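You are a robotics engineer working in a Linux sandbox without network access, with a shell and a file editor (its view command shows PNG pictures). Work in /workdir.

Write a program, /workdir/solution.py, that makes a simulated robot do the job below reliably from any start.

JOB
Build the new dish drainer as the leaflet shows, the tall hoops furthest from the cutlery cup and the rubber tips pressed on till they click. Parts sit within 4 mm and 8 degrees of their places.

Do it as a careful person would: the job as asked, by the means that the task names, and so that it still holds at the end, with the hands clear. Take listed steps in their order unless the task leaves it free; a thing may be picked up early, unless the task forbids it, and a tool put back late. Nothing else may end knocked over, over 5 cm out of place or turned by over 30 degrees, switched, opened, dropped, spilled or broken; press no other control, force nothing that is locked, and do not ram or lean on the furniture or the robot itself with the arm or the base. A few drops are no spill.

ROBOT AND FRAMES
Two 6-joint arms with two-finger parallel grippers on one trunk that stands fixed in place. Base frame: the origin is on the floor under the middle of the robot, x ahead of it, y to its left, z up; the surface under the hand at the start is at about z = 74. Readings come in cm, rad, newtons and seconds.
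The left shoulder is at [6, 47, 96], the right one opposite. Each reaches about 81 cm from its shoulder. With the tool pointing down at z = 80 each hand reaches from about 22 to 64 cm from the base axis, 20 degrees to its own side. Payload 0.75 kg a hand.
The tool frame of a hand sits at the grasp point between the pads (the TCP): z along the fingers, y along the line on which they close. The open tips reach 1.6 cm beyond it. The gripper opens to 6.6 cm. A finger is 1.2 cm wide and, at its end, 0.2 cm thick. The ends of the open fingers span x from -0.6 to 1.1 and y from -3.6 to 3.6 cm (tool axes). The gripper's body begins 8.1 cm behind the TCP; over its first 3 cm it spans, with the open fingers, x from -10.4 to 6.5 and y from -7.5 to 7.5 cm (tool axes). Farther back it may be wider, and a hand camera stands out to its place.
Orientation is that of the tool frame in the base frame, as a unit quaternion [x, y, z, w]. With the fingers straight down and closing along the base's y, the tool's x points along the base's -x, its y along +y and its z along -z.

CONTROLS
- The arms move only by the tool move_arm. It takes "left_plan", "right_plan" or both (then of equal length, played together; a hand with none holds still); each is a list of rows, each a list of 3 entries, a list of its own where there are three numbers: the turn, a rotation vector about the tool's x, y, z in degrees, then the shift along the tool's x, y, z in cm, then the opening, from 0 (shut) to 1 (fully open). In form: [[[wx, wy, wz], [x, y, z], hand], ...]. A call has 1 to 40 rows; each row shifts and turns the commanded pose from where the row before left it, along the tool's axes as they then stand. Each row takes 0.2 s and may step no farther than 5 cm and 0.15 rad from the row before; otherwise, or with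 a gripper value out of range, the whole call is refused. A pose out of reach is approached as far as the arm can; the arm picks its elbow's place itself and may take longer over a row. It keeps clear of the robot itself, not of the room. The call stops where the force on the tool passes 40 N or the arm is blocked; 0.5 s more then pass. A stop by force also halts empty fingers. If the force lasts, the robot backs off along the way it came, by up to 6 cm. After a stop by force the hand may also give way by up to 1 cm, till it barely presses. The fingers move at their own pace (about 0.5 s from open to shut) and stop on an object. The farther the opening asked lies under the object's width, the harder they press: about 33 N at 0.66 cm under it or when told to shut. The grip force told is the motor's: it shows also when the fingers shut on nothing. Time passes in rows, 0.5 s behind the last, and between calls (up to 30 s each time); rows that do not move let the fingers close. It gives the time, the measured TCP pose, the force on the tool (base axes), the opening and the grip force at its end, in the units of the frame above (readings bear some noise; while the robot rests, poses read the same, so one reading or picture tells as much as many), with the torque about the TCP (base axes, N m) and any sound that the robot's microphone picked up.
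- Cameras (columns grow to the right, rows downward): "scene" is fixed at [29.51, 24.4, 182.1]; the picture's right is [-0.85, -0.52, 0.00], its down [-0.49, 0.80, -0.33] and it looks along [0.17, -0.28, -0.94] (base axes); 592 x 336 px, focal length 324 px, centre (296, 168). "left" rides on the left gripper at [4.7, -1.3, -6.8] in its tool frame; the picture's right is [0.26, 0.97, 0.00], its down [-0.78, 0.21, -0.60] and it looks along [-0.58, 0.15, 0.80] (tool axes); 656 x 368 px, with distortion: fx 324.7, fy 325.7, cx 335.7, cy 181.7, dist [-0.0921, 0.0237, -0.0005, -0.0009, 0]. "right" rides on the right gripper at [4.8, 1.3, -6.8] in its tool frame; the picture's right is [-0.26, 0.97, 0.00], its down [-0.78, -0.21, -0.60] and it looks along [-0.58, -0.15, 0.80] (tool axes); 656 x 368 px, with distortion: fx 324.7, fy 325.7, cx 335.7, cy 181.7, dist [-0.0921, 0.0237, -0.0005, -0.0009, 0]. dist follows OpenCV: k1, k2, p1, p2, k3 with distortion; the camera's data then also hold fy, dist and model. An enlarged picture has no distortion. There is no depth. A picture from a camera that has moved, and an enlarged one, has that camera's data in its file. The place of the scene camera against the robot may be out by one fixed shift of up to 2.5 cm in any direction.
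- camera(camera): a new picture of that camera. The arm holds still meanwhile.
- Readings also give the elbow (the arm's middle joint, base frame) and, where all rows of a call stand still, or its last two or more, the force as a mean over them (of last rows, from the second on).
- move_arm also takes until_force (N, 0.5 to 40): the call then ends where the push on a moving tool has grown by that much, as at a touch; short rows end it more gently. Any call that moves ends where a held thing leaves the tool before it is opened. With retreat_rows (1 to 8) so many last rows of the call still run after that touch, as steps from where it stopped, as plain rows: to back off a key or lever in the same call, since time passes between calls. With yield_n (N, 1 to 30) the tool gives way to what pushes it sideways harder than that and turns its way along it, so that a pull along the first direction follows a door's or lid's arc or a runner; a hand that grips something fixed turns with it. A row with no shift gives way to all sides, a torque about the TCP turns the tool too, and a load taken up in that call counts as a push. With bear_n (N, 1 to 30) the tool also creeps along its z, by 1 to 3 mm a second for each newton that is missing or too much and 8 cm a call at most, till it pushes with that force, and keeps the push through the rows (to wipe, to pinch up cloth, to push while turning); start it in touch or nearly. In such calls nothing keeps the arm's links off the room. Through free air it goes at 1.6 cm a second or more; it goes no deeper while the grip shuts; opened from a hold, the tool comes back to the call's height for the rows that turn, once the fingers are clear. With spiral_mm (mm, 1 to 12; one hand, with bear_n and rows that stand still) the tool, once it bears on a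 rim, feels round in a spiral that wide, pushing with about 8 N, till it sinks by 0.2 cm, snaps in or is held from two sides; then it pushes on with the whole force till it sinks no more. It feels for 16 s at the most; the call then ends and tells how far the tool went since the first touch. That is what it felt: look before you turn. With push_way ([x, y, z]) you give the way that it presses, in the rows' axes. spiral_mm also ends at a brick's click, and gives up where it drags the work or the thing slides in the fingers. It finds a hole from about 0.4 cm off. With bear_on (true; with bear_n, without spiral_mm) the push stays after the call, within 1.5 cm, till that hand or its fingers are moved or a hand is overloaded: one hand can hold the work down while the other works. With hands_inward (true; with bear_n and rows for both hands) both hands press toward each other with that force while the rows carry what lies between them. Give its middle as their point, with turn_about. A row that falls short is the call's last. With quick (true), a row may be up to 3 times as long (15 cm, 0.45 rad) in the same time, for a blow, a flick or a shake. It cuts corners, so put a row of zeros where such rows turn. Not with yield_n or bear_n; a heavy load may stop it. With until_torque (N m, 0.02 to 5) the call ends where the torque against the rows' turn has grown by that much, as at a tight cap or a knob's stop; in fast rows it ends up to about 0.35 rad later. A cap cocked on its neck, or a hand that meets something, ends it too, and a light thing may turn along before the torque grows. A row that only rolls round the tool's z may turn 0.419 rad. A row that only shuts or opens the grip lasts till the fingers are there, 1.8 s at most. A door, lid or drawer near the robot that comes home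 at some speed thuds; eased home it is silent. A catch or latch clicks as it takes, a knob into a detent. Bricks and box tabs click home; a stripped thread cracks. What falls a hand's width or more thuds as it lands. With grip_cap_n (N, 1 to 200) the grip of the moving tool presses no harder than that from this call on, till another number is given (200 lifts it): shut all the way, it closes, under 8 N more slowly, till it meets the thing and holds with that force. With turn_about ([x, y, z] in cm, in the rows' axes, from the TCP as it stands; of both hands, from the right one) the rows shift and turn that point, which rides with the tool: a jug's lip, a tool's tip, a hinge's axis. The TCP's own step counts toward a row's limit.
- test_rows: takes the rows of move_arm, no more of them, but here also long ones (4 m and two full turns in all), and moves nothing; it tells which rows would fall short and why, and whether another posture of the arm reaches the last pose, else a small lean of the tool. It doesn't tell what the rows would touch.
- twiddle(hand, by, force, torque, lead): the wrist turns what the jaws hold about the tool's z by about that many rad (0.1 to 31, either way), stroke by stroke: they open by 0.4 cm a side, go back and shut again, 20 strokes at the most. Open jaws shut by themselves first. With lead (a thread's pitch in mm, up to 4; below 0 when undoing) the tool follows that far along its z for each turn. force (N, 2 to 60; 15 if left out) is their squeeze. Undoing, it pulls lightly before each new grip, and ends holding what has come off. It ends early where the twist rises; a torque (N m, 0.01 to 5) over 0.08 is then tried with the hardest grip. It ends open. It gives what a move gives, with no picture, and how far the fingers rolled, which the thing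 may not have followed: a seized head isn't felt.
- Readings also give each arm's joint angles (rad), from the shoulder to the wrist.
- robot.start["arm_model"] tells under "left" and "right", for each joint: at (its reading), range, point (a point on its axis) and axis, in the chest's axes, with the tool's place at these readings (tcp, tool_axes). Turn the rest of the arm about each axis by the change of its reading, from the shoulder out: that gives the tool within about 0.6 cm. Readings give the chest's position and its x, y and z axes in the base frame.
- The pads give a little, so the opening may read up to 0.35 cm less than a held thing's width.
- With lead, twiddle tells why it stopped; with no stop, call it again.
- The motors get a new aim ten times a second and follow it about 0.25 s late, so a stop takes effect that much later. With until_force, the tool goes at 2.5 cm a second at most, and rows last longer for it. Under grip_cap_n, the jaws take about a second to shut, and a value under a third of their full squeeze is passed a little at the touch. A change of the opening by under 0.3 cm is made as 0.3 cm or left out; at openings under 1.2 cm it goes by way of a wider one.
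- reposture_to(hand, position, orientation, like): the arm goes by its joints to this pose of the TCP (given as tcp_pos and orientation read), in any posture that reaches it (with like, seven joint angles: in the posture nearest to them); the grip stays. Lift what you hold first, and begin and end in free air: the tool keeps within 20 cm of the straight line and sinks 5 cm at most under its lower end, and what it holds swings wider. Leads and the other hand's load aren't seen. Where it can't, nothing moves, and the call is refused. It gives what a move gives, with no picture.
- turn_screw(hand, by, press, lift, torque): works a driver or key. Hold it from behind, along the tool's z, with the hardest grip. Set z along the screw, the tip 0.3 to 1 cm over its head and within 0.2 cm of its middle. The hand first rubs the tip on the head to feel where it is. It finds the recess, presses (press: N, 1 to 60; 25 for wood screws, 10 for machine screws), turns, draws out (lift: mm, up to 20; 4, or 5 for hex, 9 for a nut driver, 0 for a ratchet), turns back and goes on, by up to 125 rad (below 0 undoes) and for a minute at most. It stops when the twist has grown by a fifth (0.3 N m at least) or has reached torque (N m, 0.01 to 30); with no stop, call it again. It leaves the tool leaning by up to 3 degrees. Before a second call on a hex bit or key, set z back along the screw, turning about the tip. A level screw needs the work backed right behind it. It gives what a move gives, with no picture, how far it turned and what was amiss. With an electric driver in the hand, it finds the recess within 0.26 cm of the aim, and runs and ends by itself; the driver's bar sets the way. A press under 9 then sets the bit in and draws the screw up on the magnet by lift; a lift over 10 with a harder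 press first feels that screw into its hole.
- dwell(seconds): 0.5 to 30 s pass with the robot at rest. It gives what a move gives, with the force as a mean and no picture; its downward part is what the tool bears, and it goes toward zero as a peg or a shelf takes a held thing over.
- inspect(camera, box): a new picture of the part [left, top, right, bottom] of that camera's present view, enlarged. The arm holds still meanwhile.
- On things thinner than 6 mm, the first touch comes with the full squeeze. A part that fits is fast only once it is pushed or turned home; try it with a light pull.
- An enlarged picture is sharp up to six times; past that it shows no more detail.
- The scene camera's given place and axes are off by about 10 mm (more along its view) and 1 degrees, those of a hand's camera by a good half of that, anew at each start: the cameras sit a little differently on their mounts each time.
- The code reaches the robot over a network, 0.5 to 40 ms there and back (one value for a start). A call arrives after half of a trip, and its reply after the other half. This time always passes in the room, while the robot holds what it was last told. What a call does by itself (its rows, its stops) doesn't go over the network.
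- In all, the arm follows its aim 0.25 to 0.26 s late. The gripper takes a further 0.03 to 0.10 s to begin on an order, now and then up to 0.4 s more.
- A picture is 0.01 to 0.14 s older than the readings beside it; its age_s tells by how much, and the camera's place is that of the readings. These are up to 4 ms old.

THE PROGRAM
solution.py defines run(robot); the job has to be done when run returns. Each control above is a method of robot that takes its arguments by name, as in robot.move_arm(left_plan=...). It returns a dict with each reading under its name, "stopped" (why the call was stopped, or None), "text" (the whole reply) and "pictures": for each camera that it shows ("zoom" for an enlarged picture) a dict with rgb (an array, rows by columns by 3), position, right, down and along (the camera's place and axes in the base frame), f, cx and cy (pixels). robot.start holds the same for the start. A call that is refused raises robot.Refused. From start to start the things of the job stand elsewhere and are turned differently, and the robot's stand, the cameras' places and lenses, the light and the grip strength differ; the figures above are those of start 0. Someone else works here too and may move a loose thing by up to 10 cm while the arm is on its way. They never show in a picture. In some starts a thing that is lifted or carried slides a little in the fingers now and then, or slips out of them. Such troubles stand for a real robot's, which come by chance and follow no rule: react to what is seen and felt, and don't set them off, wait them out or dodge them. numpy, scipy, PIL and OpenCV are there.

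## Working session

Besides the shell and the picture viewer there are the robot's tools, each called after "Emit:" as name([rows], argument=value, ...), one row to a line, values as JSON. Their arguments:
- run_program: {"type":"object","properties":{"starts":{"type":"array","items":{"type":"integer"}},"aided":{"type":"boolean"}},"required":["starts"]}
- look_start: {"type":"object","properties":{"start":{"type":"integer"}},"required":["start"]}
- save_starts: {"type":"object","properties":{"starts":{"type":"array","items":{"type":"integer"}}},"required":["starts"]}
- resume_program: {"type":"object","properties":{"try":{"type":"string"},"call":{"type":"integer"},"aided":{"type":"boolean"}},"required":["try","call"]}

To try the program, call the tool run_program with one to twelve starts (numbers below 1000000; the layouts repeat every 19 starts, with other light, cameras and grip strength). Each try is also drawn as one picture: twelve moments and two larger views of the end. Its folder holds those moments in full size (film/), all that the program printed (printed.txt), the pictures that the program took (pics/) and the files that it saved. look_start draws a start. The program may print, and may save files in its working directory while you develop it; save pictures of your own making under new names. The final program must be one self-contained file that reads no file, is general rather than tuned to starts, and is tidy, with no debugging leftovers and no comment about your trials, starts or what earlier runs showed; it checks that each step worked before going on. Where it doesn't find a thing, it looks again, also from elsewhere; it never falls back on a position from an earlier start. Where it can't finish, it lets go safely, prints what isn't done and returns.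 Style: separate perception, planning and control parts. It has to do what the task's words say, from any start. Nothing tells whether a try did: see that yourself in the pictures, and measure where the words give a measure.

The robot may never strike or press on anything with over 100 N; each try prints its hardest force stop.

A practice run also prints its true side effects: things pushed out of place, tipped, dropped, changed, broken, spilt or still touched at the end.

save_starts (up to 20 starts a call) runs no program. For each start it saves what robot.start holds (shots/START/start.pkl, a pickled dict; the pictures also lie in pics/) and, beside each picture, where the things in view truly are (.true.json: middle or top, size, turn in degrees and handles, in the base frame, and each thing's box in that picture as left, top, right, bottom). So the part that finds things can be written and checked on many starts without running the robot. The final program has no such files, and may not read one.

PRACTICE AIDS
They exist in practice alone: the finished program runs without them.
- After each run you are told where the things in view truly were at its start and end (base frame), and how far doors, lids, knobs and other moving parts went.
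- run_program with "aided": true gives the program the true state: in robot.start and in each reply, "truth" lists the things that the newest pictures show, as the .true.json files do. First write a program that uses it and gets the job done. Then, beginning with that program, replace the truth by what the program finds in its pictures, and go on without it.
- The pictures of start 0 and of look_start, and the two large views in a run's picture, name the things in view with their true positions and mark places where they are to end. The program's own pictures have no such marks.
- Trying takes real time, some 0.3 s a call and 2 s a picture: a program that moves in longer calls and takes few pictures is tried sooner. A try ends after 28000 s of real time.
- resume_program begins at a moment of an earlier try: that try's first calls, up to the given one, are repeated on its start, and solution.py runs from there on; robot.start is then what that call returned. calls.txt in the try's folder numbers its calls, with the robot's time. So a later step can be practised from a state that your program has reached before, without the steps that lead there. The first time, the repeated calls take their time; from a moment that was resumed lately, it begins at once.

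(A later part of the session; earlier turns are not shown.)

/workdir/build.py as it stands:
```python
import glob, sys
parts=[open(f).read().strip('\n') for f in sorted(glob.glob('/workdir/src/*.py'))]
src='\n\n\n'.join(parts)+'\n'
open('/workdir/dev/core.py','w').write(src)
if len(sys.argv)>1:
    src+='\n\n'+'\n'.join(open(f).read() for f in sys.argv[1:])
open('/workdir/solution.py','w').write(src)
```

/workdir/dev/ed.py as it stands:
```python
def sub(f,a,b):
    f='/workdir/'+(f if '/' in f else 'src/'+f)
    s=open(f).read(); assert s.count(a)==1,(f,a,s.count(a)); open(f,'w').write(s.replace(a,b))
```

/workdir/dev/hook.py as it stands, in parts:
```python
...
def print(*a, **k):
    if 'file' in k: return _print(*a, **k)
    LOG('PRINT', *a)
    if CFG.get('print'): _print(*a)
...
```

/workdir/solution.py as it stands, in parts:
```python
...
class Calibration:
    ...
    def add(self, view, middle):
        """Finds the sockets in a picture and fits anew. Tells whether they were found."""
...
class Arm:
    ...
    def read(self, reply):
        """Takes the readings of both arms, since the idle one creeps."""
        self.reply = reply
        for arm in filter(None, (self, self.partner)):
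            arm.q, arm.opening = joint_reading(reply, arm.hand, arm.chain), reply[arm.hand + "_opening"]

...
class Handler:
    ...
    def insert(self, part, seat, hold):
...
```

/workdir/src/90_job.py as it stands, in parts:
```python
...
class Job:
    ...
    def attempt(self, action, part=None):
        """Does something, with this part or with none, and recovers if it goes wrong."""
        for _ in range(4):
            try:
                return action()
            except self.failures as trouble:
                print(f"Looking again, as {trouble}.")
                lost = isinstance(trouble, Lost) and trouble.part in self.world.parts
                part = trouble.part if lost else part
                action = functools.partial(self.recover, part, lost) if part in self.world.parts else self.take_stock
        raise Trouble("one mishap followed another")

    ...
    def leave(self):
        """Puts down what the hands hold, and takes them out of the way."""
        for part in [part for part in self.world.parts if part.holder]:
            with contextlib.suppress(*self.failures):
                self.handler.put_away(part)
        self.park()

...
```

```bash
cd /workdir; diff -rq src src_bak_067; grep -n "PRINT" -B3 -A3 runs/068_start248/log.txt | cut -c1-200 | head -24; echo; grep -n "SEATED sponge\|_tip_in sponge\|PRINT" runs/068_start208/log.txt | cut -c1-140; echo; for s in 204 206 207 208 209 248 243 235; do echo -n "$s: "; grep -c "_press tip.*-> True" runs/068_start$s/log.txt | tr '\n' ' '; grep "SEATED tip\|SEATED sponge" runs/068_start$s/log.txt | tail -4 | sed 's/.*SEATED//' | tr '\n' ';'; echo; done
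```

```text
245- 596 1320    X _line_up the left arm cannot go straight there 
246- 596 1320   X _lower the left arm cannot go straight there 
247- 596 1320  X insert the left arm cannot go straight there 
248: 596 1320  PRINT Looking again, as the left arm cannot go straight there.
249- 596 1320  > recover low hoop[53.16 -6.10 82.31 h-177 l9.4] False
250- 597 1322  = choose seat low hoop -> low hoop[53.17 -6.10 82.35 h-177 l9.5] plan 3.5 l(2.5,-0.0,6.5 p30 l5 c0.0) pass r(-2.6,0.0,6.3 p45 l0 c0.6) 
251- 597 1322  > hand_over low hoop[53.17 -6.10 82.35 h-177 l9.5] r(-2.6,0.0,6.3 p45 l0 c0.6)
--
561-1276 2718    = measure right ->  fit q1.06 n105 v4 d0.131 step [-0.3  0.2  0. ] [0.01 0.01 0.11] 106_measure
562-1276 2718   = at_rest divider[49.66 -11.43 75.71 h-91 l0.5] ->  
563-1276 2718   SEATED divider [ 0.02  0.   -0.05] lean 0.2 turn 0.3
564:1276 2718  PRINT The drainer is built.
565-1277 2719  = park left ->  
566-1278 2723  = park right ->  
567-1279 2724  = park left ->  

414:1001 1838   = _tip_in sponge dish[50.31 -9.21 75.81 h7 l0.3] -> True 
417:1011 1857  SEATED sponge dish [ 0.2  -0.    0.46] lean 6.1 turn -0.3
418:1011 1857  PRINT The sponge dish does not sit right.
441:1046 1910   = _tip_in sponge dish[50.25 -9.38 75.54 h6 l0.4] -> True 
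444:1059 1942  SEATED sponge dish [-0.1   0.02 -0.01] lean 0.4 turn -0.4
516:1202 2180   SEATED sponge dish [-0.06  0.05 -0.2 ] lean 0.7 turn -0.5
521:1210 2191  PRINT The drainer is built.

204: 3  tip [0.06 0.03 0.02] lean 0.3 ; tip [ 0.    0.01 -0.03] lean 0.2 ; tip [0.   0.03 0.1 ] lean 1.9 ; sponge dish [-0.11 -0.04 -0.21] lean 0.7 turn -0.3;
206: 3  tip [0.   0.02 0.01] lean 0.2 ; tip [ 0.03 -0.02 -0.05] lean 0.5 ; tip [0.01 0.02 0.03] lean 0.9 ; sponge dish [-0.06 -0.03 -0.11] lean 2.3 turn 1.1;
207: 3  tip [-0.02  0.01  0.09] lean 0.4 ; tip [ 0.   -0.02  0.12] lean 0.2 ; tip [0.   0.04 0.15] lean 0.8 ; sponge dish [ 0.06 -0.   -0.24] lean 0.4 turn -0.3;
208: 3  tip [-0.02 -0.02  0.01] lean 0.4 ; tip [ 0.01 -0.03  0.04] lean 1.2 ; tip [-0.01 -0.    0.08] lean 1.0 ; sponge dish [-0.06  0.05 -0.2 ] lean 0.7 turn -0.5;
209: 3  tip [-0.   -0.02  0.02] lean 1.0 ; tip [-0.05  0.03 -0.04] lean 1.8 ; tip [-0.02  0.03 -0.08] lean 0.3 ; sponge dish [ 0.04 -0.   -0.24] lean 0.6 turn 0.1;
248: 3  tip [0.05 0.02 0.04] lean 0.5 ; tip [0.01 0.01 0.03] lean 0.1 ; tip [-0.05  0.05  0.14] lean 1.9 ; sponge dish [-0.03  0.01 -0.29] lean 0.9 turn -0.3;
243: 3  tip [0.01 0.04 0.05] lean 1.5 ; tip [ 0.01 -0.03 -0.05] lean 0.5 ; tip [0.01 0.06 0.  ] lean 0.5 ; sponge dish [ 0.04  0.02 -0.27] lean 2.4 turn 0.5;
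235: 3  tip [-0.06 -0.02  0.  ] lean 0.5 ; tip [-0.03  0.    0.01] lean 1.0 ; tip [-0.02  0.01  0.01] lean 0.1 ; sponge dish [ 0.02  0.07 -0.19] lean 1.2 turn -0.2;
```

```bash
cd /workdir && python3 build.py && awk 'length>120' solution.py | wc -l; wc solution.py; python3 -m pyflakes solution.py 2>&1 | head; grep -n -i "open(\|pickle\|os\.\|debug\|TODO\|trial\|start [0-9]\|run [0-9]\|earlier run\|truth\|print(" solution.py; cat src/00_head.py
```

```text
0
  2766  16931 144844 solution.py
python3.13: No module named pyflakes
2668:                print(f"Looking again, as {trouble}.")
2678:            print(f"The {seat.kind.name} does not sit right.")
2757:            print("The drainer is built.")
2760:            print(f"Gave up: {trouble}. Not put in:", ", ".join(f"{name} ({count})" for name, count in undone.items()))
"""Builds the dish drainer with two arms, in the order of its leaflet.

Lengths are in cm and angles in rad; poses are 4 x 4 matrices in the base frame.
"""
import collections
import contextlib
import copy
import functools
import itertools

import cv2
import numpy as np
from scipy import ndimage
from scipy.optimize import least_squares
from scipy.spatial import ConvexHull, cKDTree
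from scipy.spatial.transform import Rotation

HANDS = ("left", "right")
OTHER = {"left": "right", "right": "left"}
SIDE = {"left": -1, "right": 1}
X, Y, Z = np.eye(3)
FULL_OPENING = 6.6


class Trouble(Exception):
    """A step did not come out as it should."""


class OutOfReach(Trouble):
    """An arm cannot go where it was sent."""


class Lost(Trouble):
    """A part is not where it was thought to be."""

    def __init__(self, part):
        super().__init__(f"the {part.kind.name} is not where it was")
        self.part = part
```

```bash
cd /workdir && python3 - <<'EOF'
import ast,re,collections
src=open('solution.py').read(); t=ast.parse(src)
words=collections.Counter(re.findall(r'[A-Za-z_]\w*',re.sub(r'""".*?"""','',src,flags=re.S)))
defs=set()
for n in ast.walk(t):
    if isinstance(n,(ast.FunctionDef,ast.ClassDef)): defs.add(n.name)
    if isinstance(n,ast.Name) and isinstance(n.ctx,ast.Store): defs.add(n.id)
    if isinstance(n,ast.Attribute) and isinstance(n.ctx,ast.Store): defs.add(n.attr)
    if isinstance(n,ast.alias): defs.add((n.asname or n.name).split('.')[0])
    if isinstance(n,ast.arg): defs.add(n.arg)
print('unused:',sorted(d for d in defs if words[d]<2 and not d.startswith('__')))
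for f in ast.walk(t):
    if isinstance(f,ast.FunctionDef):
        loads={n.id for n in ast.walk(f) if isinstance(n,ast.Name) and isinstance(n.ctx,ast.Load)}
        st={n.id for n in ast.walk(f) if isinstance(n,ast.Name) and isinstance(n.ctx,ast.Store)}|{a.arg for a in f.args.args}
        if (u:=st-loads-{'_','self'}): print(f.name,u)
EOF
grep -n "^ *#" solution.py | grep -v "=====" | cut -c1-150
```

```text
unused: []
42:# Geometry
229:# The kit. The deck's x runs along it toward the cup; each part has its origin at its foot.
248:# Turns: how many turns about its upright axis leave a part alike. Depth: how far it goes into its place.
249:# Stands: whether it may be set down on the table.
264:# The near wall of the cup's frame, by which the deck can be taken.
282:# Where the trays are looked for first: their middles against the deck, and what they should hold.
315:# The robot's own shape
317:# A finger's cross-sections: tool z, from x, to x, inner and outer face beyond the half opening.
360:# Kinematics
365:    # How far the true arm may differ from the told one: joint offsets, shift and tilt of the base,
366:    # lengths of the upper arm and the forearm, and sag of four joints.
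381:        # The elbow is kept from swinging back to the trunk, and elbow and wrist from being stretched.
454:# Perception: pictures and cameras
456:# For each material: the mix of the colours' logarithms in which it stands out from what lies around it.
459:# The share of each material's outline that can be expected to show: beech is much like the table, and teal mirrors it.
583:# Perception: the deck's sockets, and the calibration of the arms on them
791:# Perception: fitting a body's outline to pictures
827:# A body that is sought around guess. Spread tells how far it may be turned and shifted in the axes of pivot.
828:# Nothing of it shows below floor. Tilts are turns about the pivot's y by which it may also have got from guess.
970:# Perception: finding parts
1104:        # The dish is so nearly square that it fills much the same cells when turned by a quarter.
1116:# Planning: what is where, and free ways through it
1211:    # Room to be left in addition by the three links, the palm, the fingers and a carried part.
1227:            # Walls may stand close beside the shoulders, though not where the arm is now.
1343:# Planning: where to look from
1413:# Planning: grasps
1526:# An arm with a grasp on a part that has the pose frame.
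1581:# Planning: how a part gets to its place
1583:# A part is held by first, and goes to second by this way: "insert", "rest" or "pass".
1806:# Control: one arm
1963:# Control: moving through free air
2032:# Control: looking
2262:# Control: handling parts
2479:            # The tip may yet click as the hand eases off. It then takes the post along, which has to go down again.
2507:# The job
2520:        # A fit to a useless picture may end in a ValueError.
2601:            # A tip that has turned in the fingers would not stand the press.
```

View /workdir/runs/068_start243/film.png

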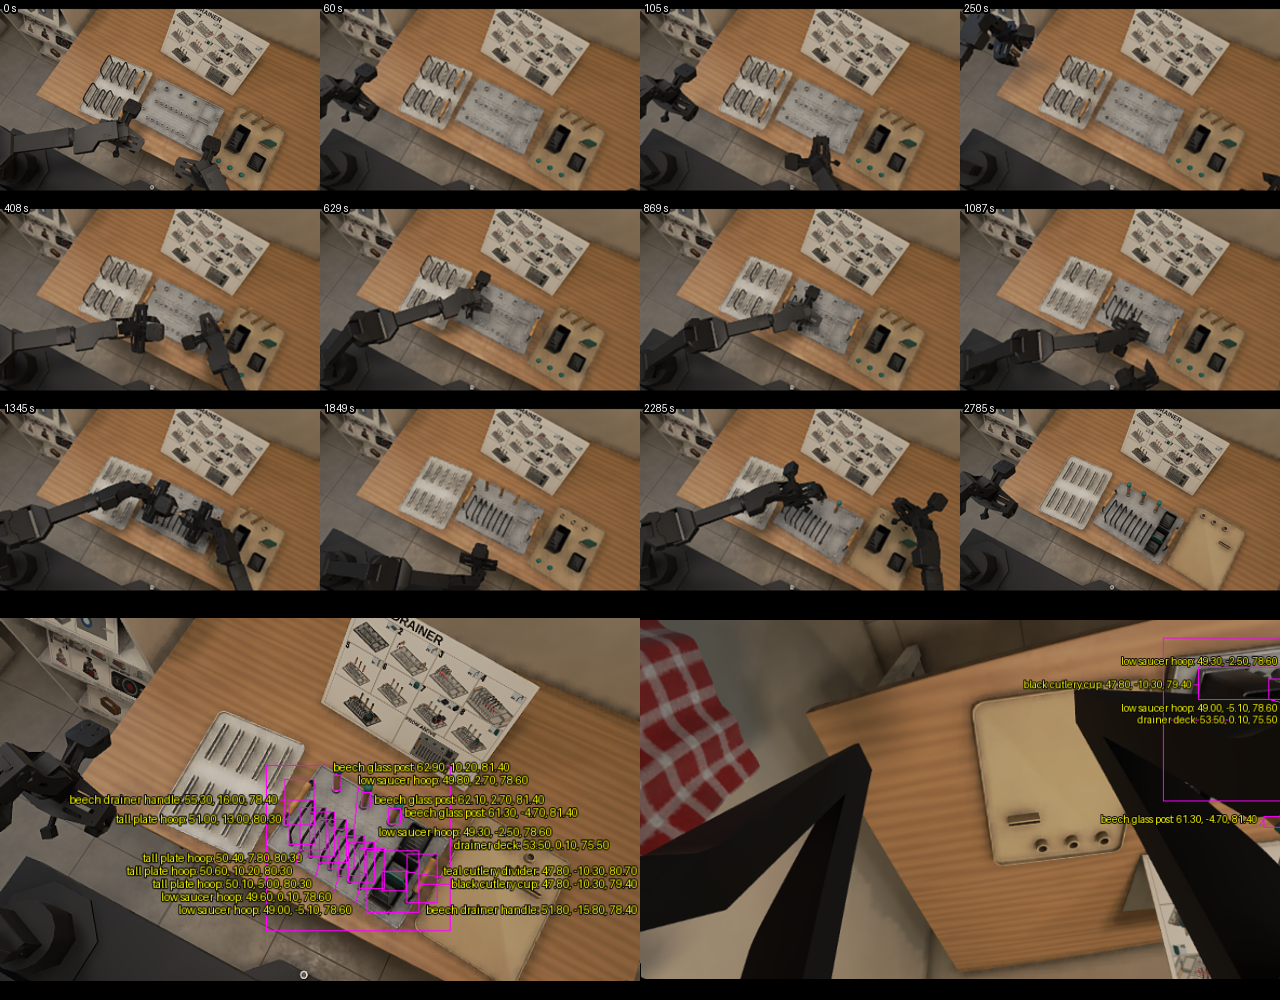

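```bash
cd /workdir && python3 - <<'EOF'
import sys
sys.path.insert(0,'dev')
from ed import sub
sub('src/90_job.py','''        except self.failures as trouble:
            undone = collections.Counter(seat.kind.name for seat in self.seats if not seat.part)
            print(f"Gave up: {trouble}. Not put in:", ", ".join(f"{name} ({count})" for name, count in undone.items()))
        finally:
            self.leave()
''','''        except Exception as trouble:
            empty = collections.Counter(seat.kind.name for seat in self.seats if not seat.part)
            undone = ", ".join(f"{name} ({count})" for name, count in empty.items()) or "the last check"
            print(f"Gave up: {trouble}. Not done: {undone}.")
        self.leave()
''')
EOF
python3 build.py && awk 'length>120' solution.py | wc -l && tail -32 solution.py && grep -c "_L\[\|CFG\|LOG(" solution.py; python3 -c "import ast;ast.parse(open('solution.py').read())" && rm -rf src_bak_069 && cp -r src src_bak_069 && cp solution.py final_069.py && md5sum solution.py
```

```text
0
            if self.attempt(self.check):
                return
        raise Trouble("not all parts stay in their places")

    def park(self):
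        """Takes the arms aside, in two rounds, as one may be in the other's way."""
        for arm in 2 * list(self.world.arms.values()):
            with contextlib.suppress(*self.failures):
                self.mover.park(arm)

    def leave(self):
        """Puts down what the hands hold, and takes them out of the way."""
        for part in [part for part in self.world.parts if part.holder]:
            with contextlib.suppress(*self.failures):
                self.handler.put_away(part)
        self.park()

    def run(self):
        try:
            self.park()
            self.inspector.calibrate()
            self.complete()
            print("The drainer is built.")
        except Exception as trouble:
            empty = collections.Counter(seat.kind.name for seat in self.seats if not seat.part)
            undone = ", ".join(f"{name} ({count})" for name, count in empty.items()) or "the last check"
            print(f"Gave up: {trouble}. Not done: {undone}.")
        self.leave()


def run(robot):
    Job(robot).run()
0
af2869a4cb220bd0a2f17464bb20a891  solution.py
```

Emit:
run_program(starts=[211,212,213,214,217,219,220,221])

```text
start 211: the program ran to its end; ended at 2483 s after 1266 calls; force stops 0; side effects: none; picture: runs/069_start211/film.png
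truly, at the start (base frame, cm): drainer deck middle [43.0, 6.1, 75.5], turned -86.0 degrees; tall plate hoop middle [48.7, 47.1, 79.3], turned -94.0 degrees; tall plate hoop middle [32.7, 39.6, 79.3], turned -94.0 degrees; tall plate hoop middle [48.1, 38.5, 79.3], turned -94.0 degrees; tall plate hoop middle [33.3, 48.2, 79.3], turned -94.0 degrees; low saucer hoop middle [48.4, 42.8, 77.6], turned -94.0 degrees; low saucer hoop middle [32.4, 35.3, 77.6], turned -94.0 degrees; low saucer hoop middle [47.7, 34.2, 77.6], turned -94.0 degrees; low saucer hoop middle [33.0, 43.9, 77.6], turned -94.0 degrees; beech drainer handle middle [47.4, 29.9, 77.4], turned -94.0 degrees; beech drainer handle middle [32.1, 31.0, 77.4], turned -94.0 degrees; beech glass post middle [50.2, -18.8, 80.4], turned -91.0 degrees; beech glass post middle [50.2, -24.3, 80.4], turned -91.0 degrees; beech glass post middle [50.1, -29.8, 80.4], turned -91.0 degrees; black cutlery cup middle [37.9, -20.7, 78.4], turned -91.0 degrees; teal cutlery divider middle [43.3, -32.7, 79.3], turned -91.0 degrees
truly, at the end (base frame, cm): drainer deck middle [42.9, 6.1, 75.5], turned -86.0 degrees; tall plate hoop middle [38.7, 10.3, 80.3], turned 94.0 degrees; tall plate hoop middle [38.1, 18.6, 80.3], turned -86.0 degrees; tall plate hoop middle [38.5, 13.1, 80.3], turned -86.0 degrees; tall plate hoop middle [38.3, 15.7, 80.3], turned 94.0 degrees; low saucer hoop middle [39.3, 0.0, 78.6], turned 94.0 degrees; low saucer hoop middle [38.8, 8.0, 78.6], turned 94.0 degrees; low saucer hoop middle [39.2, 2.8, 78.6], turned -86.0 degrees; low saucer hoop middle [39.0, 5.4, 78.6], turned -87.0 degrees; beech drainer handle middle [43.9, -9.7, 78.4], turned 94.0 degrees; beech drainer handle middle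 [42.0, 22.1, 78.4], turned 94.0 degrees; beech glass post middle [51.4, 2.6, 81.4], turned -56.0 degrees; beech glass post middle [50.4, 17.6, 81.4], turned -45.0 degrees; beech glass post middle [50.9, 10.1, 81.4], turned -173.0 degrees; black cutlery cup middle [39.2, -5.1, 79.4], turned 94.0 degrees; teal cutlery divider middle [39.2, -5.1, 80.7], turned 94.0 degrees
Looking again, as the tip is not where it was.
The drainer is built.

start 212: the program ran to its end; ended at 2564 s after 1264 calls; force stops 0; side effects: none; picture: runs/069_start212/film.png
truly, at the start (base frame, cm): drainer deck middle [43.8, -4.5, 75.5], turned -95.0 degrees; tall plate hoop middle [46.8, 39.5, 79.3], turned -90.0 degrees; tall plate hoop middle [31.4, 30.9, 79.3], turned -90.0 degrees; tall plate hoop middle [46.8, 30.9, 79.3], turned -90.0 degrees; tall plate hoop middle [31.4, 39.5, 79.3], turned -90.0 degrees; low saucer hoop middle [46.8, 35.2, 77.6], turned -90.0 degrees; low saucer hoop middle [31.4, 26.6, 77.6], turned -90.0 degrees; low saucer hoop middle [46.8, 26.6, 77.6], turned -90.0 degrees; low saucer hoop middle [31.4, 35.2, 77.6], turned -90.0 degrees; beech drainer handle middle [46.8, 22.3, 77.4], turned -90.0 degrees; beech drainer handle middle [31.4, 22.3, 77.4], turned -90.0 degrees; beech glass post middle [52.1, -28.8, 80.4], turned -90.0 degrees; beech glass post middle [52.1, -34.3, 80.4], turned -90.0 degrees; beech glass post middle [52.1, -39.8, 80.4], turned -90.0 degrees; black cutlery cup middle [39.8, -30.8, 78.4], turned -90.0 degrees; teal cutlery divider middle [45.3, -42.8, 79.3], turned -90.0 degrees
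truly, at the end (base frame, cm): drainer deck middle [43.8, -4.5, 75.5], turned -95.0 degrees; tall plate hoop middle [40.2, 0.2, 80.3], turned -95.0 degrees; tall plate hoop middle [40.8, 8.2, 80.3], turned 85.0 degrees; tall plate hoop middle [40.4, 3.1, 80.3], turned -95.0 degrees; tall plate hoop middle [40.6, 5.4, 80.3], turned -95.0 degrees; low saucer hoop middle [39.4, -9.9, 78.6], turned -94.0 degrees; low saucer hoop middle [40.0, -2.1, 78.6], turned 85.0 degrees; low saucer hoop middle [39.6, -7.3, 78.6], turned -95.0 degrees; low saucer hoop middle [39.8, -4.7, 78.6], turned 85.0 degrees; beech drainer handle middle [42.6, -20.4, 78.4], turned -95.0 degrees; beech drainer handle middle [45.1, 11.3, 78.4], turned 85.0 degrees; beech glass post middle [51.7, -9.2, 81.4], turned -84.0 degrees; beech glass post middle [52.9, 5.8, 81.4], turned -125.0 degrees; beech glass post middle [52.3, -1.7, 81.4], turned 174.0 degrees; black cutlery cup middle [38.4, -15.2, 79.4], turned 85.0 degrees; teal cutlery divider middle [38.4, -15.3, 80.7], turned -95.0 degrees
Looking again, as the low hoop did not go in.
Looking again, as the low hoop did not go in.
Looking again, as the low hoop did not go in.
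Looking again, as the left arm cannot go straight there.
The drainer is built.

start 213: the program ran to its end; ended at 2361 s after 1183 calls; force stops 0; side effects: none; picture: runs/069_start213/film.png
truly, at the start (base frame, cm): drainer deck middle [47.7, 0.1, 75.5], turned -93.0 degrees; tall plate hoop middle [51.8, 44.7, 79.3], turned -92.0 degrees; tall plate hoop middle [36.2, 36.6, 79.3], turned -92.0 degrees; tall plate hoop middle [51.6, 36.2, 79.3], turned -92.0 degrees; tall plate hoop middle [36.4, 45.2, 79.3], turned -92.0 degrees; low saucer hoop middle [51.7, 40.4, 77.6], turned -92.0 degrees; low saucer hoop middle [36.0, 32.3, 77.6], turned -92.0 degrees; low saucer hoop middle [51.4, 31.9, 77.6], turned -92.0 degrees; low saucer hoop middle [36.3, 40.9, 77.6], turned -92.0 degrees; beech drainer handle middle [51.3, 27.6, 77.4], turned -92.0 degrees; beech drainer handle middle [35.9, 28.0, 77.4], turned -92.0 degrees; beech glass post middle [57.1, -23.8, 80.4], turned -90.0 degrees; beech glass post middle [57.1, -29.3, 80.4], turned -90.0 degrees; beech glass post middle [57.1, -34.8, 80.4], turned -90.0 degrees; black cutlery cup middle [44.8, -25.8, 78.4], turned -90.0 degrees; teal cutlery divider middle [50.3, -37.8, 79.3], turned -90.0 degrees
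truly, at the end (base frame, cm): drainer deck middle [47.8, 0.1, 75.5], turned -93.0 degrees; tall plate hoop middle [43.9, 5.0, 80.3], turned 87.0 degrees; tall plate hoop middle [44.3, 12.5, 80.3], turned 87.0 degrees; tall plate hoop middle [44.1, 7.3, 80.3], turned -93.0 degrees; tall plate hoop middle [44.2, 9.9, 80.3], turned -93.0 degrees; low saucer hoop middle [43.5, -5.4, 78.6], turned -93.0 degrees; low saucer hoop middle [43.8, 2.4, 78.6], turned 87.0 degrees; low saucer hoop middle [43.6, -2.8, 78.6], turned 87.0 degrees; low saucer hoop middle [43.8, -0.2, 78.6], turned 87.0 degrees; beech drainer handle middle [47.1, -15.9, 78.4], turned 87.0 degrees; beech drainer handle middle [48.5, 16.1, 78.4], turned -92.0 degrees; beech glass post middle [55.8, -4.3, 81.4], turned -64.0 degrees; beech glass post middle [56.1, 3.2, 81.4], turned -139.0 degrees; beech glass post middle [56.4, 10.7, 81.4], turned -109.0 degrees; black cutlery cup middle [42.8, -10.7, 79.4], turned 87.0 degrees; teal cutlery divider middle [42.8, -10.7, 80.7], turned -93.0 degrees
Looking again, as the low hoop did not go in.
The drainer is built.

start 214: the program ran to its end; ended at 2149 s after 1124 calls; force stops 0; side effects: none; picture: runs/069_start214/film.png
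truly, at the start (base frame, cm): drainer deck middle [40.9, -3.0, 75.5], turned -91.0 degrees; tall plate hoop middle [50.0, 40.0, 79.3], turned -90.0 degrees; tall plate hoop middle [34.7, 31.3, 79.3], turned -90.0 degrees; tall plate hoop middle [50.1, 31.4, 79.3], turned -90.0 degrees; tall plate hoop middle [34.6, 39.9, 79.3], turned -90.0 degrees; low saucer hoop middle [50.0, 35.7, 77.6], turned -90.0 degrees; low saucer hoop middle [34.7, 27.0, 77.6], turned -90.0 degrees; low saucer hoop middle [50.1, 27.1, 77.6], turned -90.0 degrees; low saucer hoop middle [34.6, 35.6, 77.6], turned -90.0 degrees; beech drainer handle middle [50.1, 22.8, 77.4], turned -90.0 degrees; beech drainer handle middle [34.7, 22.7, 77.4], turned -90.0 degrees; beech glass post middle [52.2, -28.9, 80.4], turned -93.0 degrees; beech glass post middle [51.9, -34.4, 80.4], turned -93.0 degrees; beech glass post middle [51.7, -39.9, 80.4], turned -93.0 degrees; black cutlery cup middle [39.8, -30.3, 78.4], turned -93.0 degrees; teal cutlery divider middle [44.7, -42.6, 79.3], turned -93.0 degrees
truly, at the end (base frame, cm): drainer deck middle [40.9, -3.0, 75.5], turned -91.0 degrees; tall plate hoop middle [37.0, 4.4, 80.3], turned -91.0 degrees; tall plate hoop middle [37.1, 7.0, 80.3], turned -91.0 degrees; tall plate hoop middle [37.0, 1.8, 80.3], turned -91.0 degrees; tall plate hoop middle [37.2, 9.4, 80.3], turned 89.0 degrees; low saucer hoop middle [36.8, -6.0, 78.6], turned 89.0 degrees; low saucer hoop middle [36.9, -3.4, 78.6], turned 89.0 degrees; low saucer hoop middle [36.8, -8.6, 78.6], turned -91.0 degrees; low saucer hoop middle [36.9, -0.8, 78.6], turned -91.0 degrees; beech drainer handle middle [40.6, -19.0, 78.4], turned 89.0 degrees; beech drainer handle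 middle [41.3, 13.0, 78.4], turned 89.0 degrees; beech glass post middle [49.0, -7.2, 81.4], turned -75.0 degrees; beech glass post middle [49.4, 7.8, 81.4], turned -150.0 degrees; beech glass post middle [49.2, 0.3, 81.4], turned 176.0 degrees; black cutlery cup middle [36.1, -13.9, 79.4], turned -91.0 degrees; teal cutlery divider middle [36.1, -13.9, 80.7], turned 89.0 degrees
The drainer is built.

start 217: the program ran to its end; ended at 2186 s after 1113 calls; force stops 0; side effects: none; picture: runs/069_start217/film.png
truly, at the start (base frame, cm): drainer deck middle [48.2, -3.5, 75.5], turned -91.0 degrees; tall plate hoop middle [51.3, 37.9, 79.3], turned -90.0 degrees; tall plate hoop middle [35.9, 29.3, 79.3], turned -90.0 degrees; tall plate hoop middle [51.3, 29.3, 79.3], turned -90.0 degrees; tall plate hoop middle [35.9, 37.9, 79.3], turned -90.0 degrees; low saucer hoop middle [51.3, 33.6, 77.6], turned -90.0 degrees; low saucer hoop middle [35.9, 25.0, 77.6], turned -90.0 degrees; low saucer hoop middle [51.3, 25.0, 77.6], turned -90.0 degrees; low saucer hoop middle [35.9, 33.6, 77.6], turned -90.0 degrees; beech drainer handle middle [51.3, 20.7, 77.4], turned -90.0 degrees; beech drainer handle middle [35.9, 20.7, 77.4], turned -90.0 degrees; beech glass post middle [57.8, -27.4, 80.4], turned -86.0 degrees; beech glass post middle [58.2, -32.9, 80.4], turned -86.0 degrees; beech glass post middle [58.7, -38.4, 80.4], turned -86.0 degrees; black cutlery cup middle [45.7, -30.3, 78.4], turned -86.0 degrees; teal cutlery divider middle [52.1, -41.9, 79.3], turned -86.0 degrees
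truly, at the end (base frame, cm): drainer deck middle [48.2, -3.5, 75.5], turned -91.0 degrees; tall plate hoop middle [44.3, 1.3, 80.3], turned -91.0 degrees; tall plate hoop middle [44.5, 8.9, 80.3], turned -91.0 degrees; tall plate hoop middle [44.3, 3.9, 80.3], turned -91.0 degrees; tall plate hoop middle [44.4, 6.3, 80.3], turned -91.0 degrees; low saucer hoop middle [44.0, -9.1, 78.6], turned -92.0 degrees; low saucer hoop middle [44.3, -1.3, 78.6], turned 89.0 degrees; low saucer hoop middle [44.1, -6.5, 78.6], turned -91.0 degrees; low saucer hoop middle [44.2, -4.0, 78.6], turned 89.0 degrees; beech drainer handle middle [47.8, -19.5, 78.4], turned 89.0 degrees; beech drainer handle middle [48.6, 12.6, 78.4], turned -91.0 degrees; beech glass post middle [56.5, -0.2, 81.4], turned 35.0 degrees; beech glass post middle [56.3, -7.7, 81.4], turned -60.0 degrees; beech glass post middle [56.7, 7.3, 81.4], turned -104.0 degrees; black cutlery cup middle [43.4, -14.4, 79.4], turned 89.0 degrees; teal cutlery divider middle [43.4, -14.4, 80.7], turned 89.0 degrees
The drainer is built.

start 219: the program ran to its end; ended at 2312 s after 1163 calls; force stops 0; side effects: none; picture: runs/069_start219/film.png
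truly, at the start (base frame, cm): drainer deck middle [41.9, -4.9, 75.5], turned -92.0 degrees; tall plate hoop middle [49.8, 39.1, 79.3], turned -93.0 degrees; tall plate hoop middle [34.1, 31.2, 79.3], turned -93.0 degrees; tall plate hoop middle [49.5, 30.5, 79.3], turned -93.0 degrees; tall plate hoop middle [34.5, 39.8, 79.3], turned -93.0 degrees; low saucer hoop middle [49.7, 34.8, 77.6], turned -93.0 degrees; low saucer hoop middle [33.9, 26.9, 77.6], turned -93.0 degrees; low saucer hoop middle [49.3, 26.2, 77.6], turned -93.0 degrees; low saucer hoop middle [34.3, 35.5, 77.6], turned -93.0 degrees; beech drainer handle middle [49.1, 21.9, 77.4], turned -93.0 degrees; beech drainer handle middle [33.7, 22.6, 77.4], turned -93.0 degrees; beech glass post middle [52.1, -28.8, 80.4], turned -90.0 degrees; beech glass post middle [52.1, -34.3, 80.4], turned -90.0 degrees; beech glass post middle [52.1, -39.8, 80.4], turned -90.0 degrees; black cutlery cup middle [39.8, -30.8, 78.4], turned -90.0 degrees; teal cutlery divider middle [45.3, -42.8, 79.3], turned -90.0 degrees
truly, at the end (base frame, cm): drainer deck middle [41.9, -4.9, 75.5], turned -92.0 degrees; tall plate hoop middle [38.1, -0.3, 80.3], turned -92.0 degrees; tall plate hoop middle [38.3, 7.5, 80.3], turned -92.0 degrees; tall plate hoop middle [38.2, 2.8, 80.3], turned -92.0 degrees; tall plate hoop middle [38.2, 5.2, 80.3], turned 88.0 degrees; low saucer hoop middle [37.8, -10.5, 78.6], turned 88.0 degrees; low saucer hoop middle [38.0, -2.6, 78.6], turned 88.0 degrees; low saucer hoop middle [37.9, -7.8, 78.6], turned -92.0 degrees; low saucer hoop middle [37.9, -5.2, 78.6], turned 88.0 degrees; beech drainer handle middle [41.4, -20.9, 78.4], turned -92.0 degrees; beech drainer handle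 middle [42.5, 11.1, 78.4], turned -92.0 degrees; beech glass post middle [50.0, -9.1, 81.4], turned -75.0 degrees; beech glass post middle [50.5, 5.9, 81.4], turned -125.0 degrees; beech glass post middle [50.2, -1.6, 81.4], turned -167.0 degrees; black cutlery cup middle [37.1, -15.7, 79.4], turned 88.0 degrees; teal cutlery divider middle [37.2, -15.6, 80.7], turned -92.0 degrees
Looking again, as the tall hoop has slid in the fingers.
Looking again, as the sponge dish is not where it was.
The drainer is built.

start 220: the program ran to its end; ended at 2317 s after 1193 calls; force stops 0; side effects: none; picture: runs/069_start220/film.png
truly, at the start (base frame, cm): drainer deck middle [52.3, 0.6, 75.5], turned -87.0 degrees; tall plate hoop middle [55.4, 41.3, 79.3], turned -89.0 degrees; tall plate hoop middle [40.1, 32.5, 79.3], turned -89.0 degrees; tall plate hoop middle [55.5, 32.7, 79.3], turned -89.0 degrees; tall plate hoop middle [40.0, 41.1, 79.3], turned -89.0 degrees; low saucer hoop middle [55.5, 37.0, 77.6], turned -89.0 degrees; low saucer hoop middle [40.2, 28.2, 77.6], turned -89.0 degrees; low saucer hoop middle [55.6, 28.4, 77.6], turned -89.0 degrees; low saucer hoop middle [40.1, 36.8, 77.6], turned -89.0 degrees; beech drainer handle middle [55.6, 24.1, 77.4], turned -89.0 degrees; beech drainer handle middle [40.2, 23.9, 77.4], turned -89.0 degrees; beech glass post middle [60.7, -23.4, 80.4], turned -90.0 degrees; beech glass post middle [60.7, -28.9, 80.4], turned -90.0 degrees; beech glass post middle [60.7, -34.4, 80.4], turned -90.0 degrees; black cutlery cup middle [48.4, -25.4, 78.4], turned -90.0 degrees; teal cutlery divider middle [53.9, -37.4, 79.3], turned -90.0 degrees
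truly, at the end (base frame, cm): drainer deck middle [52.3, 0.6, 75.5], turned -88.0 degrees; tall plate hoop middle [48.0, 7.5, 80.3], turned -88.0 degrees; tall plate hoop middle [47.8, 10.1, 80.3], turned 92.0 degrees; tall plate hoop middle [48.1, 4.9, 80.3], turned -88.0 degrees; tall plate hoop middle [47.7, 12.7, 80.3], turned 92.0 degrees; low saucer hoop middle [48.6, -5.3, 78.6], turned -88.0 degrees; low saucer hoop middle [48.3, -0.2, 78.6], turned 92.0 degrees; low saucer hoop middle [48.4, -2.7, 78.6], turned -87.0 degrees; low saucer hoop middle [48.2, 2.4, 78.6], turned -88.0 degrees; beech drainer handle middle [53.0, -15.4, 78.4], turned 92.0 degrees; beech drainer handle middle [51.6, 16.6, 78.4], turned -88.0 degrees; beech glass post middle [60.7, -3.1, 81.4], turned -25.0 degrees; beech glass post middle [60.0, 12.0, 81.4], turned -75.0 degrees; beech glass post middle [60.3, 4.5, 81.4], turned -98.0 degrees; black cutlery cup middle [48.2, -10.5, 79.4], turned -87.0 degrees; teal cutlery divider middle [48.2, -10.6, 80.7], turned 93.0 degrees
Looking again, as the tall hoop did not go in.
Looking again, as the low hoop did not go in.
The drainer is built.

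start 221: the program ran to its end; ended at 2295 s after 1157 calls; force stops 0; side effects: none; picture: runs/069_start221/film.png
truly, at the start (base frame, cm): drainer deck middle [47.0, -4.0, 75.5], turned -91.0 degrees; tall plate hoop middle [52.1, 39.4, 79.3], turned -95.0 degrees; tall plate hoop middle [36.0, 32.2, 79.3], turned -95.0 degrees; tall plate hoop middle [51.3, 30.8, 79.3], turned -95.0 degrees; tall plate hoop middle [36.8, 40.8, 79.3], turned -95.0 degrees; low saucer hoop middle [51.7, 35.1, 77.6], turned -95.0 degrees; low saucer hoop middle [35.6, 28.0, 77.6], turned -95.0 degrees; low saucer hoop middle [50.9, 26.6, 77.6], turned -95.0 degrees; low saucer hoop middle [36.4, 36.5, 77.6], turned -95.0 degrees; beech drainer handle middle [50.5, 22.3, 77.4], turned -95.0 degrees; beech drainer handle middle [35.2, 23.7, 77.4], turned -95.0 degrees; beech glass post middle [59.1, -29.7, 80.4], turned -95.0 degrees; beech glass post middle [58.7, -35.2, 80.4], turned -95.0 degrees; beech glass post middle [58.2, -40.6, 80.4], turned -95.0 degrees; black cutlery cup middle [46.7, -30.7, 78.4], turned -95.0 degrees; teal cutlery divider middle [51.2, -43.1, 79.3], turned -95.0 degrees
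truly, at the end (base frame, cm): drainer deck middle [47.0, -4.0, 75.5], turned -91.0 degrees; tall plate hoop middle [43.0, 0.7, 80.3], turned -91.0 degrees; tall plate hoop middle [43.2, 8.8, 80.3], turned 89.0 degrees; tall plate hoop middle [43.1, 3.4, 80.3], turned -91.0 degrees; tall plate hoop middle [43.2, 6.0, 80.3], turned -91.0 degrees; low saucer hoop middle [42.9, -9.8, 78.6], turned 89.0 degrees; low saucer hoop middle [43.0, -1.9, 78.6], turned 89.0 degrees; low saucer hoop middle [43.0, -7.0, 78.6], turned -91.0 degrees; low saucer hoop middle [43.0, -4.4, 78.6], turned 89.0 degrees; beech drainer handle middle [46.7, -20.0, 78.4], turned -91.0 degrees; beech drainer handle middle [47.3, 11.8, 78.4], turned 89.0 degrees; beech glass post middle [55.1, -8.1, 81.4], turned -62.0 degrees; beech glass post middle [55.4, 6.9, 81.4], turned -151.0 degrees; beech glass post middle [55.2, -0.6, 81.4], turned -152.0 degrees; black cutlery cup middle [42.2, -15.0, 79.4], turned -91.0 degrees; teal cutlery divider middle [42.2, -15.0, 80.7], turned -91.0 degrees
Looking again, as the tall hoop did not go in.
The drainer is built.
```

```bash
cd /workdir; ls runs/069_start211 runs/069_start211/film | tr '\n' ' '; ls runs/069_start211/pics | tail -6; ls runs/069_start211/pics | wc -l; sed -n 229,312p solution.py | grep -n "Seat(\|SOCKETS\|DECK_FLOOR" | cut -c1-170
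```

```text
runs/069_start211: calls.txt film film.png pics printed.txt solution.py  runs/069_start211/film: 00_0s.png 01_59s.png 02_129s.png 03_227s.png 04_356s.png 05_553s.png 06_859s.png 07_1057s.png 08_1303s.png 09_1606s.png 10_2085s.png 11_2483s.png 983_zoom.json
983_zoom.png
988_left.json
988_left.png
998_zoom.json
998_zoom.png
562
4:TRAY_FLOOR, DECK_FLOOR = 0.4, 1.4
6:SOCKETS = np.array(
38:LEDGE_PLACE = pose(None, [CUP_SEAT[0], CUP_SEAT[1] - 5.71, DECK_FLOOR])
43:    return [("deck", block((*(seat + low), DECK_FLOOR), (*(seat + high), top)))
48:DECK = Body([("deck", lathe([(r, DECK_FLOOR), (r, 3.0)], 12) + [u, v, 0]) for u, v, _, _, r in SOCKETS]
50:HOLES = Body([("hole", lathe([(r, z)]) + [u, v, 0]) for u, v, z, r, _ in SOCKETS])
51:DECK_PLATE = Body([("deck", block((-17.5, -12, 0), (17.5, 12, DECK_FLOOR)))])
78:    handles = [Seat(HANDLE, [u, 0, DECK_FLOOR]) for u in SOCKETS[16:20:2, 0]]
79:    hoops = [Seat(TALL_HOOP if k < 4 else LOW_HOOP, [u, -4.0, DECK_FLOOR]) for k, u in enumerate(SOCKETS[:16:2, 0])]
80:    posts = [Seat(POST, [u, v, DECK_FLOOR]) for u, v in SOCKETS[[21, 20, 22], :2]]
81:    tips = [Seat(TIP, [0, 0, 11.0], base=post) for post in posts]
82:    dish, cup = Seat(DISH, [*DISH_SEAT, DECK_FLOOR]), Seat(CUP, [*CUP_SEAT, DECK_FLOOR])
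83:    return [*handles, *hoops, *posts, *tips, dish, cup, Seat(DIVIDER, [0, 0, 0.42], base=cup)]
```

```bash
cd /workdir && cat > dev/meas.py <<'EOF'
"""true end places (typed from the run's reply) against the seats; deck yaw is refined within its rounding"""
import sys,numpy as np
from scipy.optimize import linear_sum_assignment as lsa
N=[[(-12.5+2.6*i,-4) for i in range(4)],[(-12.5+2.6*i,-4) for i in range(4,8)],[(-16,0),(16,0)],[(-11+7.5*i,8.2) for i in range(3)],[(11.03,-4.5)],[(11.03,-4.5)]]
for l in sys.stdin:
    n,*v=l.split(); v=np.array(v,float); d,yaw,P=v[:2],v[2],v[3:].reshape(-1,2); best=None
    for a in np.radians(yaw+np.linspace(-.5,.5,11)):
        Q=(P-d)@np.array([[np.cos(a),-np.sin(a)],[np.sin(a),np.cos(a)]]); k=0; E=[]
        for g in N:
            D=np.linalg.norm(Q[k:k+len(g),None]-np.array(g),axis=2); E.append(D[lsa(D)]); k+=len(g)
        s=sum((e**2).sum() for e in E)
        if not best or s<best[0]: best=(s,[round(10*e.max(),1) for e in E])
    print(n,'mm off: tall %s low %s handle %s post %s cup %s divider %s'%tuple(best[1]))
EOF
python3 dev/meas.py <<'EOF'
211 42.9 6.1 -86 38.7 10.3 38.1 18.6 38.5 13.1 38.3 15.7 39.3 0.0 38.8 8.0 39.2 2.8 39.0 5.4 43.9 -9.7 42.0 22.1 51.4 2.6 50.4 17.6 50.9 10.1 39.2 -5.1 39.2 -5.1
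212 43.8 -4.5 -95 40.2 0.2 40.8 8.2 40.4 3.1 40.6 5.4 39.4 -9.9 40.0 -2.1 39.6 -7.3 39.8 -4.7 42.6 -20.4 45.1 11.3 51.7 -9.2 52.9 5.8 52.3 -1.7 38.4 -15.2 38.4 -15.3
213 47.8 0.1 -93 43.9 5.0 44.3 12.5 44.1 7.3 44.2 9.9 43.5 -5.4 43.8 2.4 43.6 -2.8 43.8 -0.2 47.1 -15.9 48.5 16.1 55.8 -4.3 56.1 3.2 56.4 10.7 42.8 -10.7 42.8 -10.7
214 40.9 -3.0 -91 37.0 4.4 37.1 7.0 37.0 1.8 37.2 9.4 36.8 -6.0 36.9 -3.4 36.8 -8.6 36.9 -0.8 40.6 -19.0 41.3 13.0 49.0 -7.2 49.4 7.8 49.2 0.3 36.1 -13.9 36.1 -13.9
217 48.2 -3.5 -91 44.3 1.3 44.5 8.9 44.3 3.9 44.4 6.3 44.0 -9.1 44.3 -1.3 44.1 -6.5 44.2 -4.0 47.8 -19.5 48.6 12.6 56.5 -0.2 56.3 -7.7 56.7 7.3 43.4 -14.4 43.4 -14.4
219 41.9 -4.9 -92 38.1 -0.3 38.3 7.5 38.2 2.8 38.2 5.2 37.8 -10.5 38.0 -2.6 37.9 -7.8 37.9 -5.2 41.4 -20.9 42.5 11.1 50.0 -9.1 50.5 5.9 50.2 -1.6 37.1 -15.7 37.2 -15.6
220 52.3 0.6 -88 48.0 7.5 47.8 10.1 48.1 4.9 47.7 12.7 48.6 -5.3 48.3 -0.2 48.4 -2.7 48.2 2.4 53.0 -15.4 51.6 16.6 60.7 -3.1 60.0 12.0 60.3 4.5 48.2 -10.5 48.2 -10.6
221 47.0 -4.0 -91 43.0 0.7 43.2 8.8 43.1 3.4 43.2 6.0 42.9 -9.8 43.0 -1.9 43.0 -7.0 43.0 -4.4 46.7 -20.0 47.3 11.8 55.1 -8.1 55.4 6.9 55.2 -0.6 42.2 -15.0 42.2 -15.0
EOF
cat > dev/ends.py <<'EOF'
"""one close view of the finished deck from each run (the last plain hand-camera picture that shows most teal)"""
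import sys,glob,re,cv2,numpy as np
T=[]
for run in sys.argv[1:]:
    fs=sorted((f for f in glob.glob('runs/%s/pics/*.png'%run) if 'zoom' not in f and 'scene' not in f),key=lambda f:int(re.findall(r'(\d+)_\w+\.png',f)[0]))[-6:]
    def score(f):
        h=cv2.cvtColor(cv2.imread(f),cv2.COLOR_BGR2HSV); m=((abs(h[...,0].astype(int)-88)<14)&(h[...,1]>90)&(h[...,2]>45)).astype(np.uint8)
        s=cv2.connectedComponentsWithStats(m)[2][1:,4]; return min((s>25).sum(),4)*1e5+m.sum()
    im=cv2.imread(max(fs,key=score)); cv2.putText(im,run[-3:],(5,22),0,.8,(0,255,255),2); T.append(im)
T+=[T[0]*0]*(len(T)%2)
cv2.imwrite('view/ends.png',np.vstack([np.hstack(T[i:i+2]) for i in range(0,len(T),2)]))
EOF
python3 dev/ends.py 069_start{211,212,213,214,217,219,220,221}
```

```text
211 mm off: tall 2.8 low 1.6 handle 1.7 post 0.7 cup 1.3 divider 1.3
212 mm off: tall 3.0 low 0.5 handle 1.6 post 0.8 cup 0.7 divider 1.6
213 mm off: tall 2.7 low 1.0 handle 0.2 post 0.8 cup 0.3 divider 0.3
214 mm off: tall 1.9 low 0.5 handle 0.6 post 0.5 cup 0.6 divider 0.6
217 mm off: tall 2.0 low 1.0 handle 1.1 post 0.3 cup 0.4 divider 0.4
219 mm off: tall 2.9 low 1.2 handle 1.0 post 0.9 cup 0.9 divider 2.3
220 mm off: tall 2.3 low 1.3 handle 0.2 post 0.7 cup 1.4 divider 0.9
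221 mm off: tall 2.3 low 1.7 handle 2.0 post 0.7 cup 1.2 divider 1.2
```

View /workdir/view/ends.png

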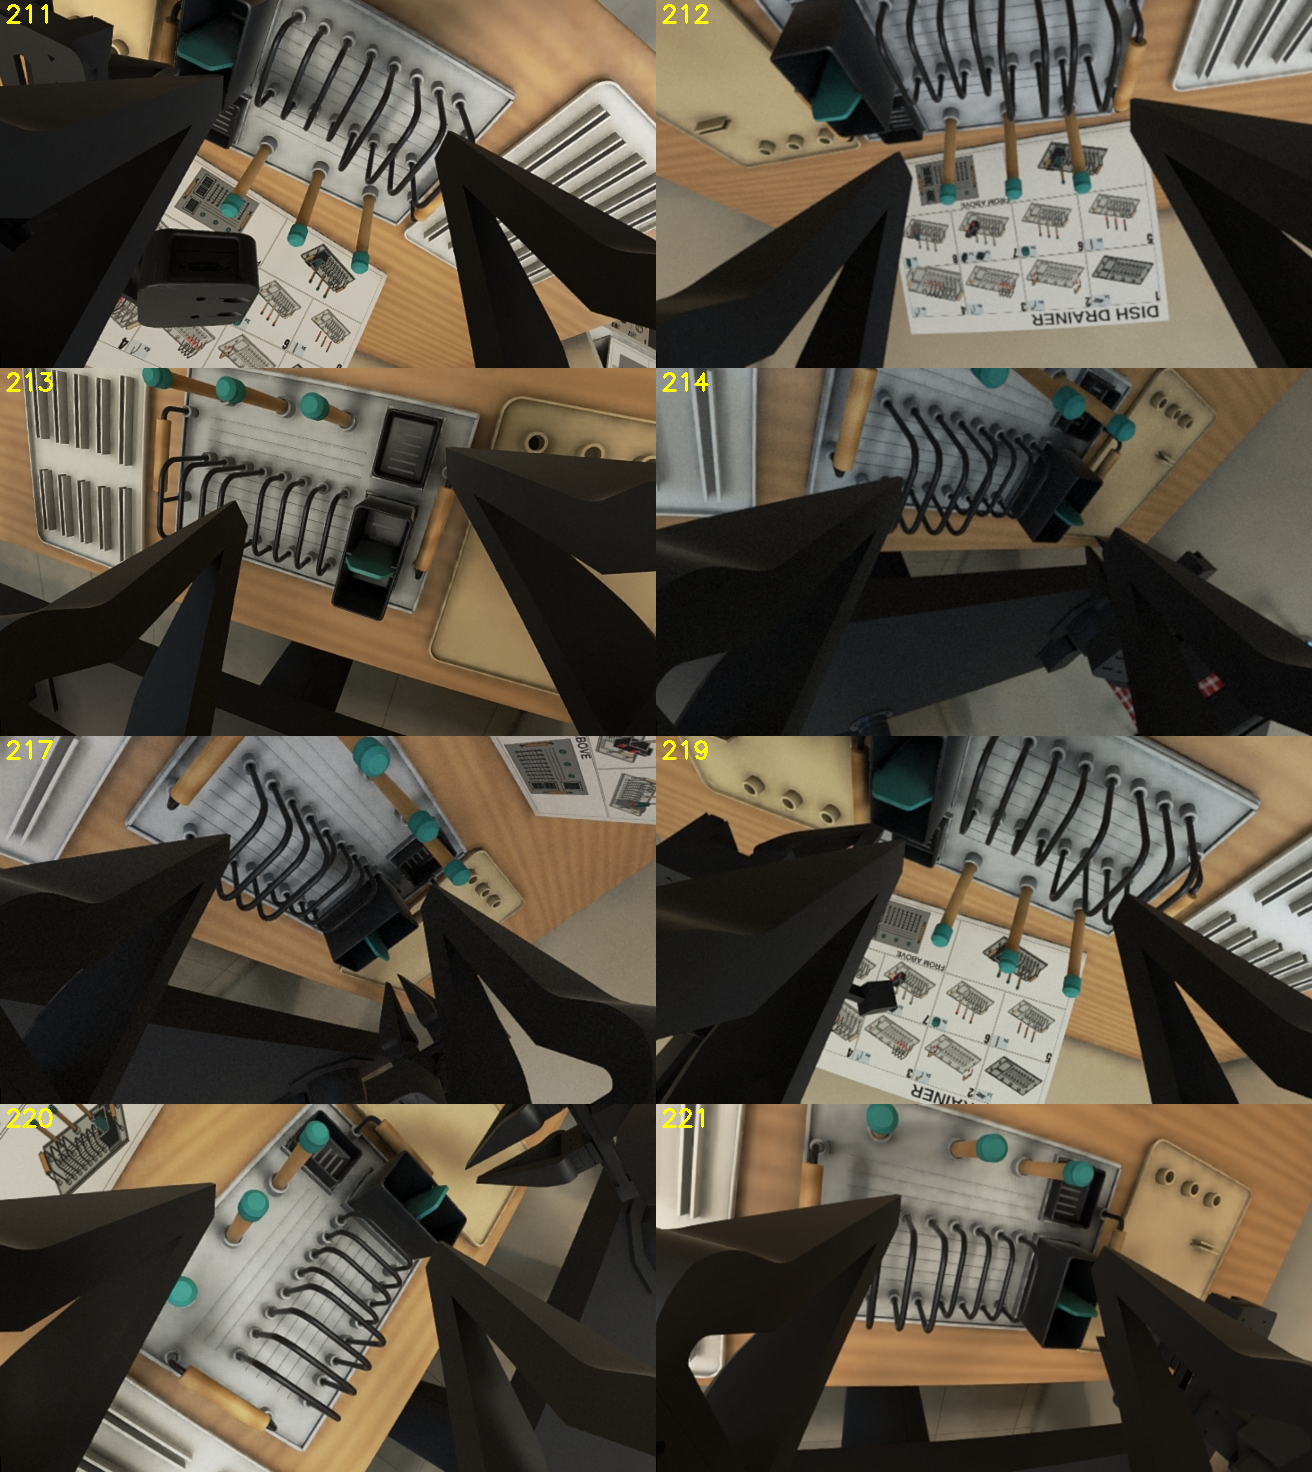

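```bash
cd /workdir && md5sum solution.py final_069.py; ls runs | grep -c "start\(222\|223\|225\|267\|262\|254\|237\|234\)$"
```

```text
af2869a4cb220bd0a2f17464bb20a891  solution.py
af2869a4cb220bd0a2f17464bb20a891  final_069.py
0
```

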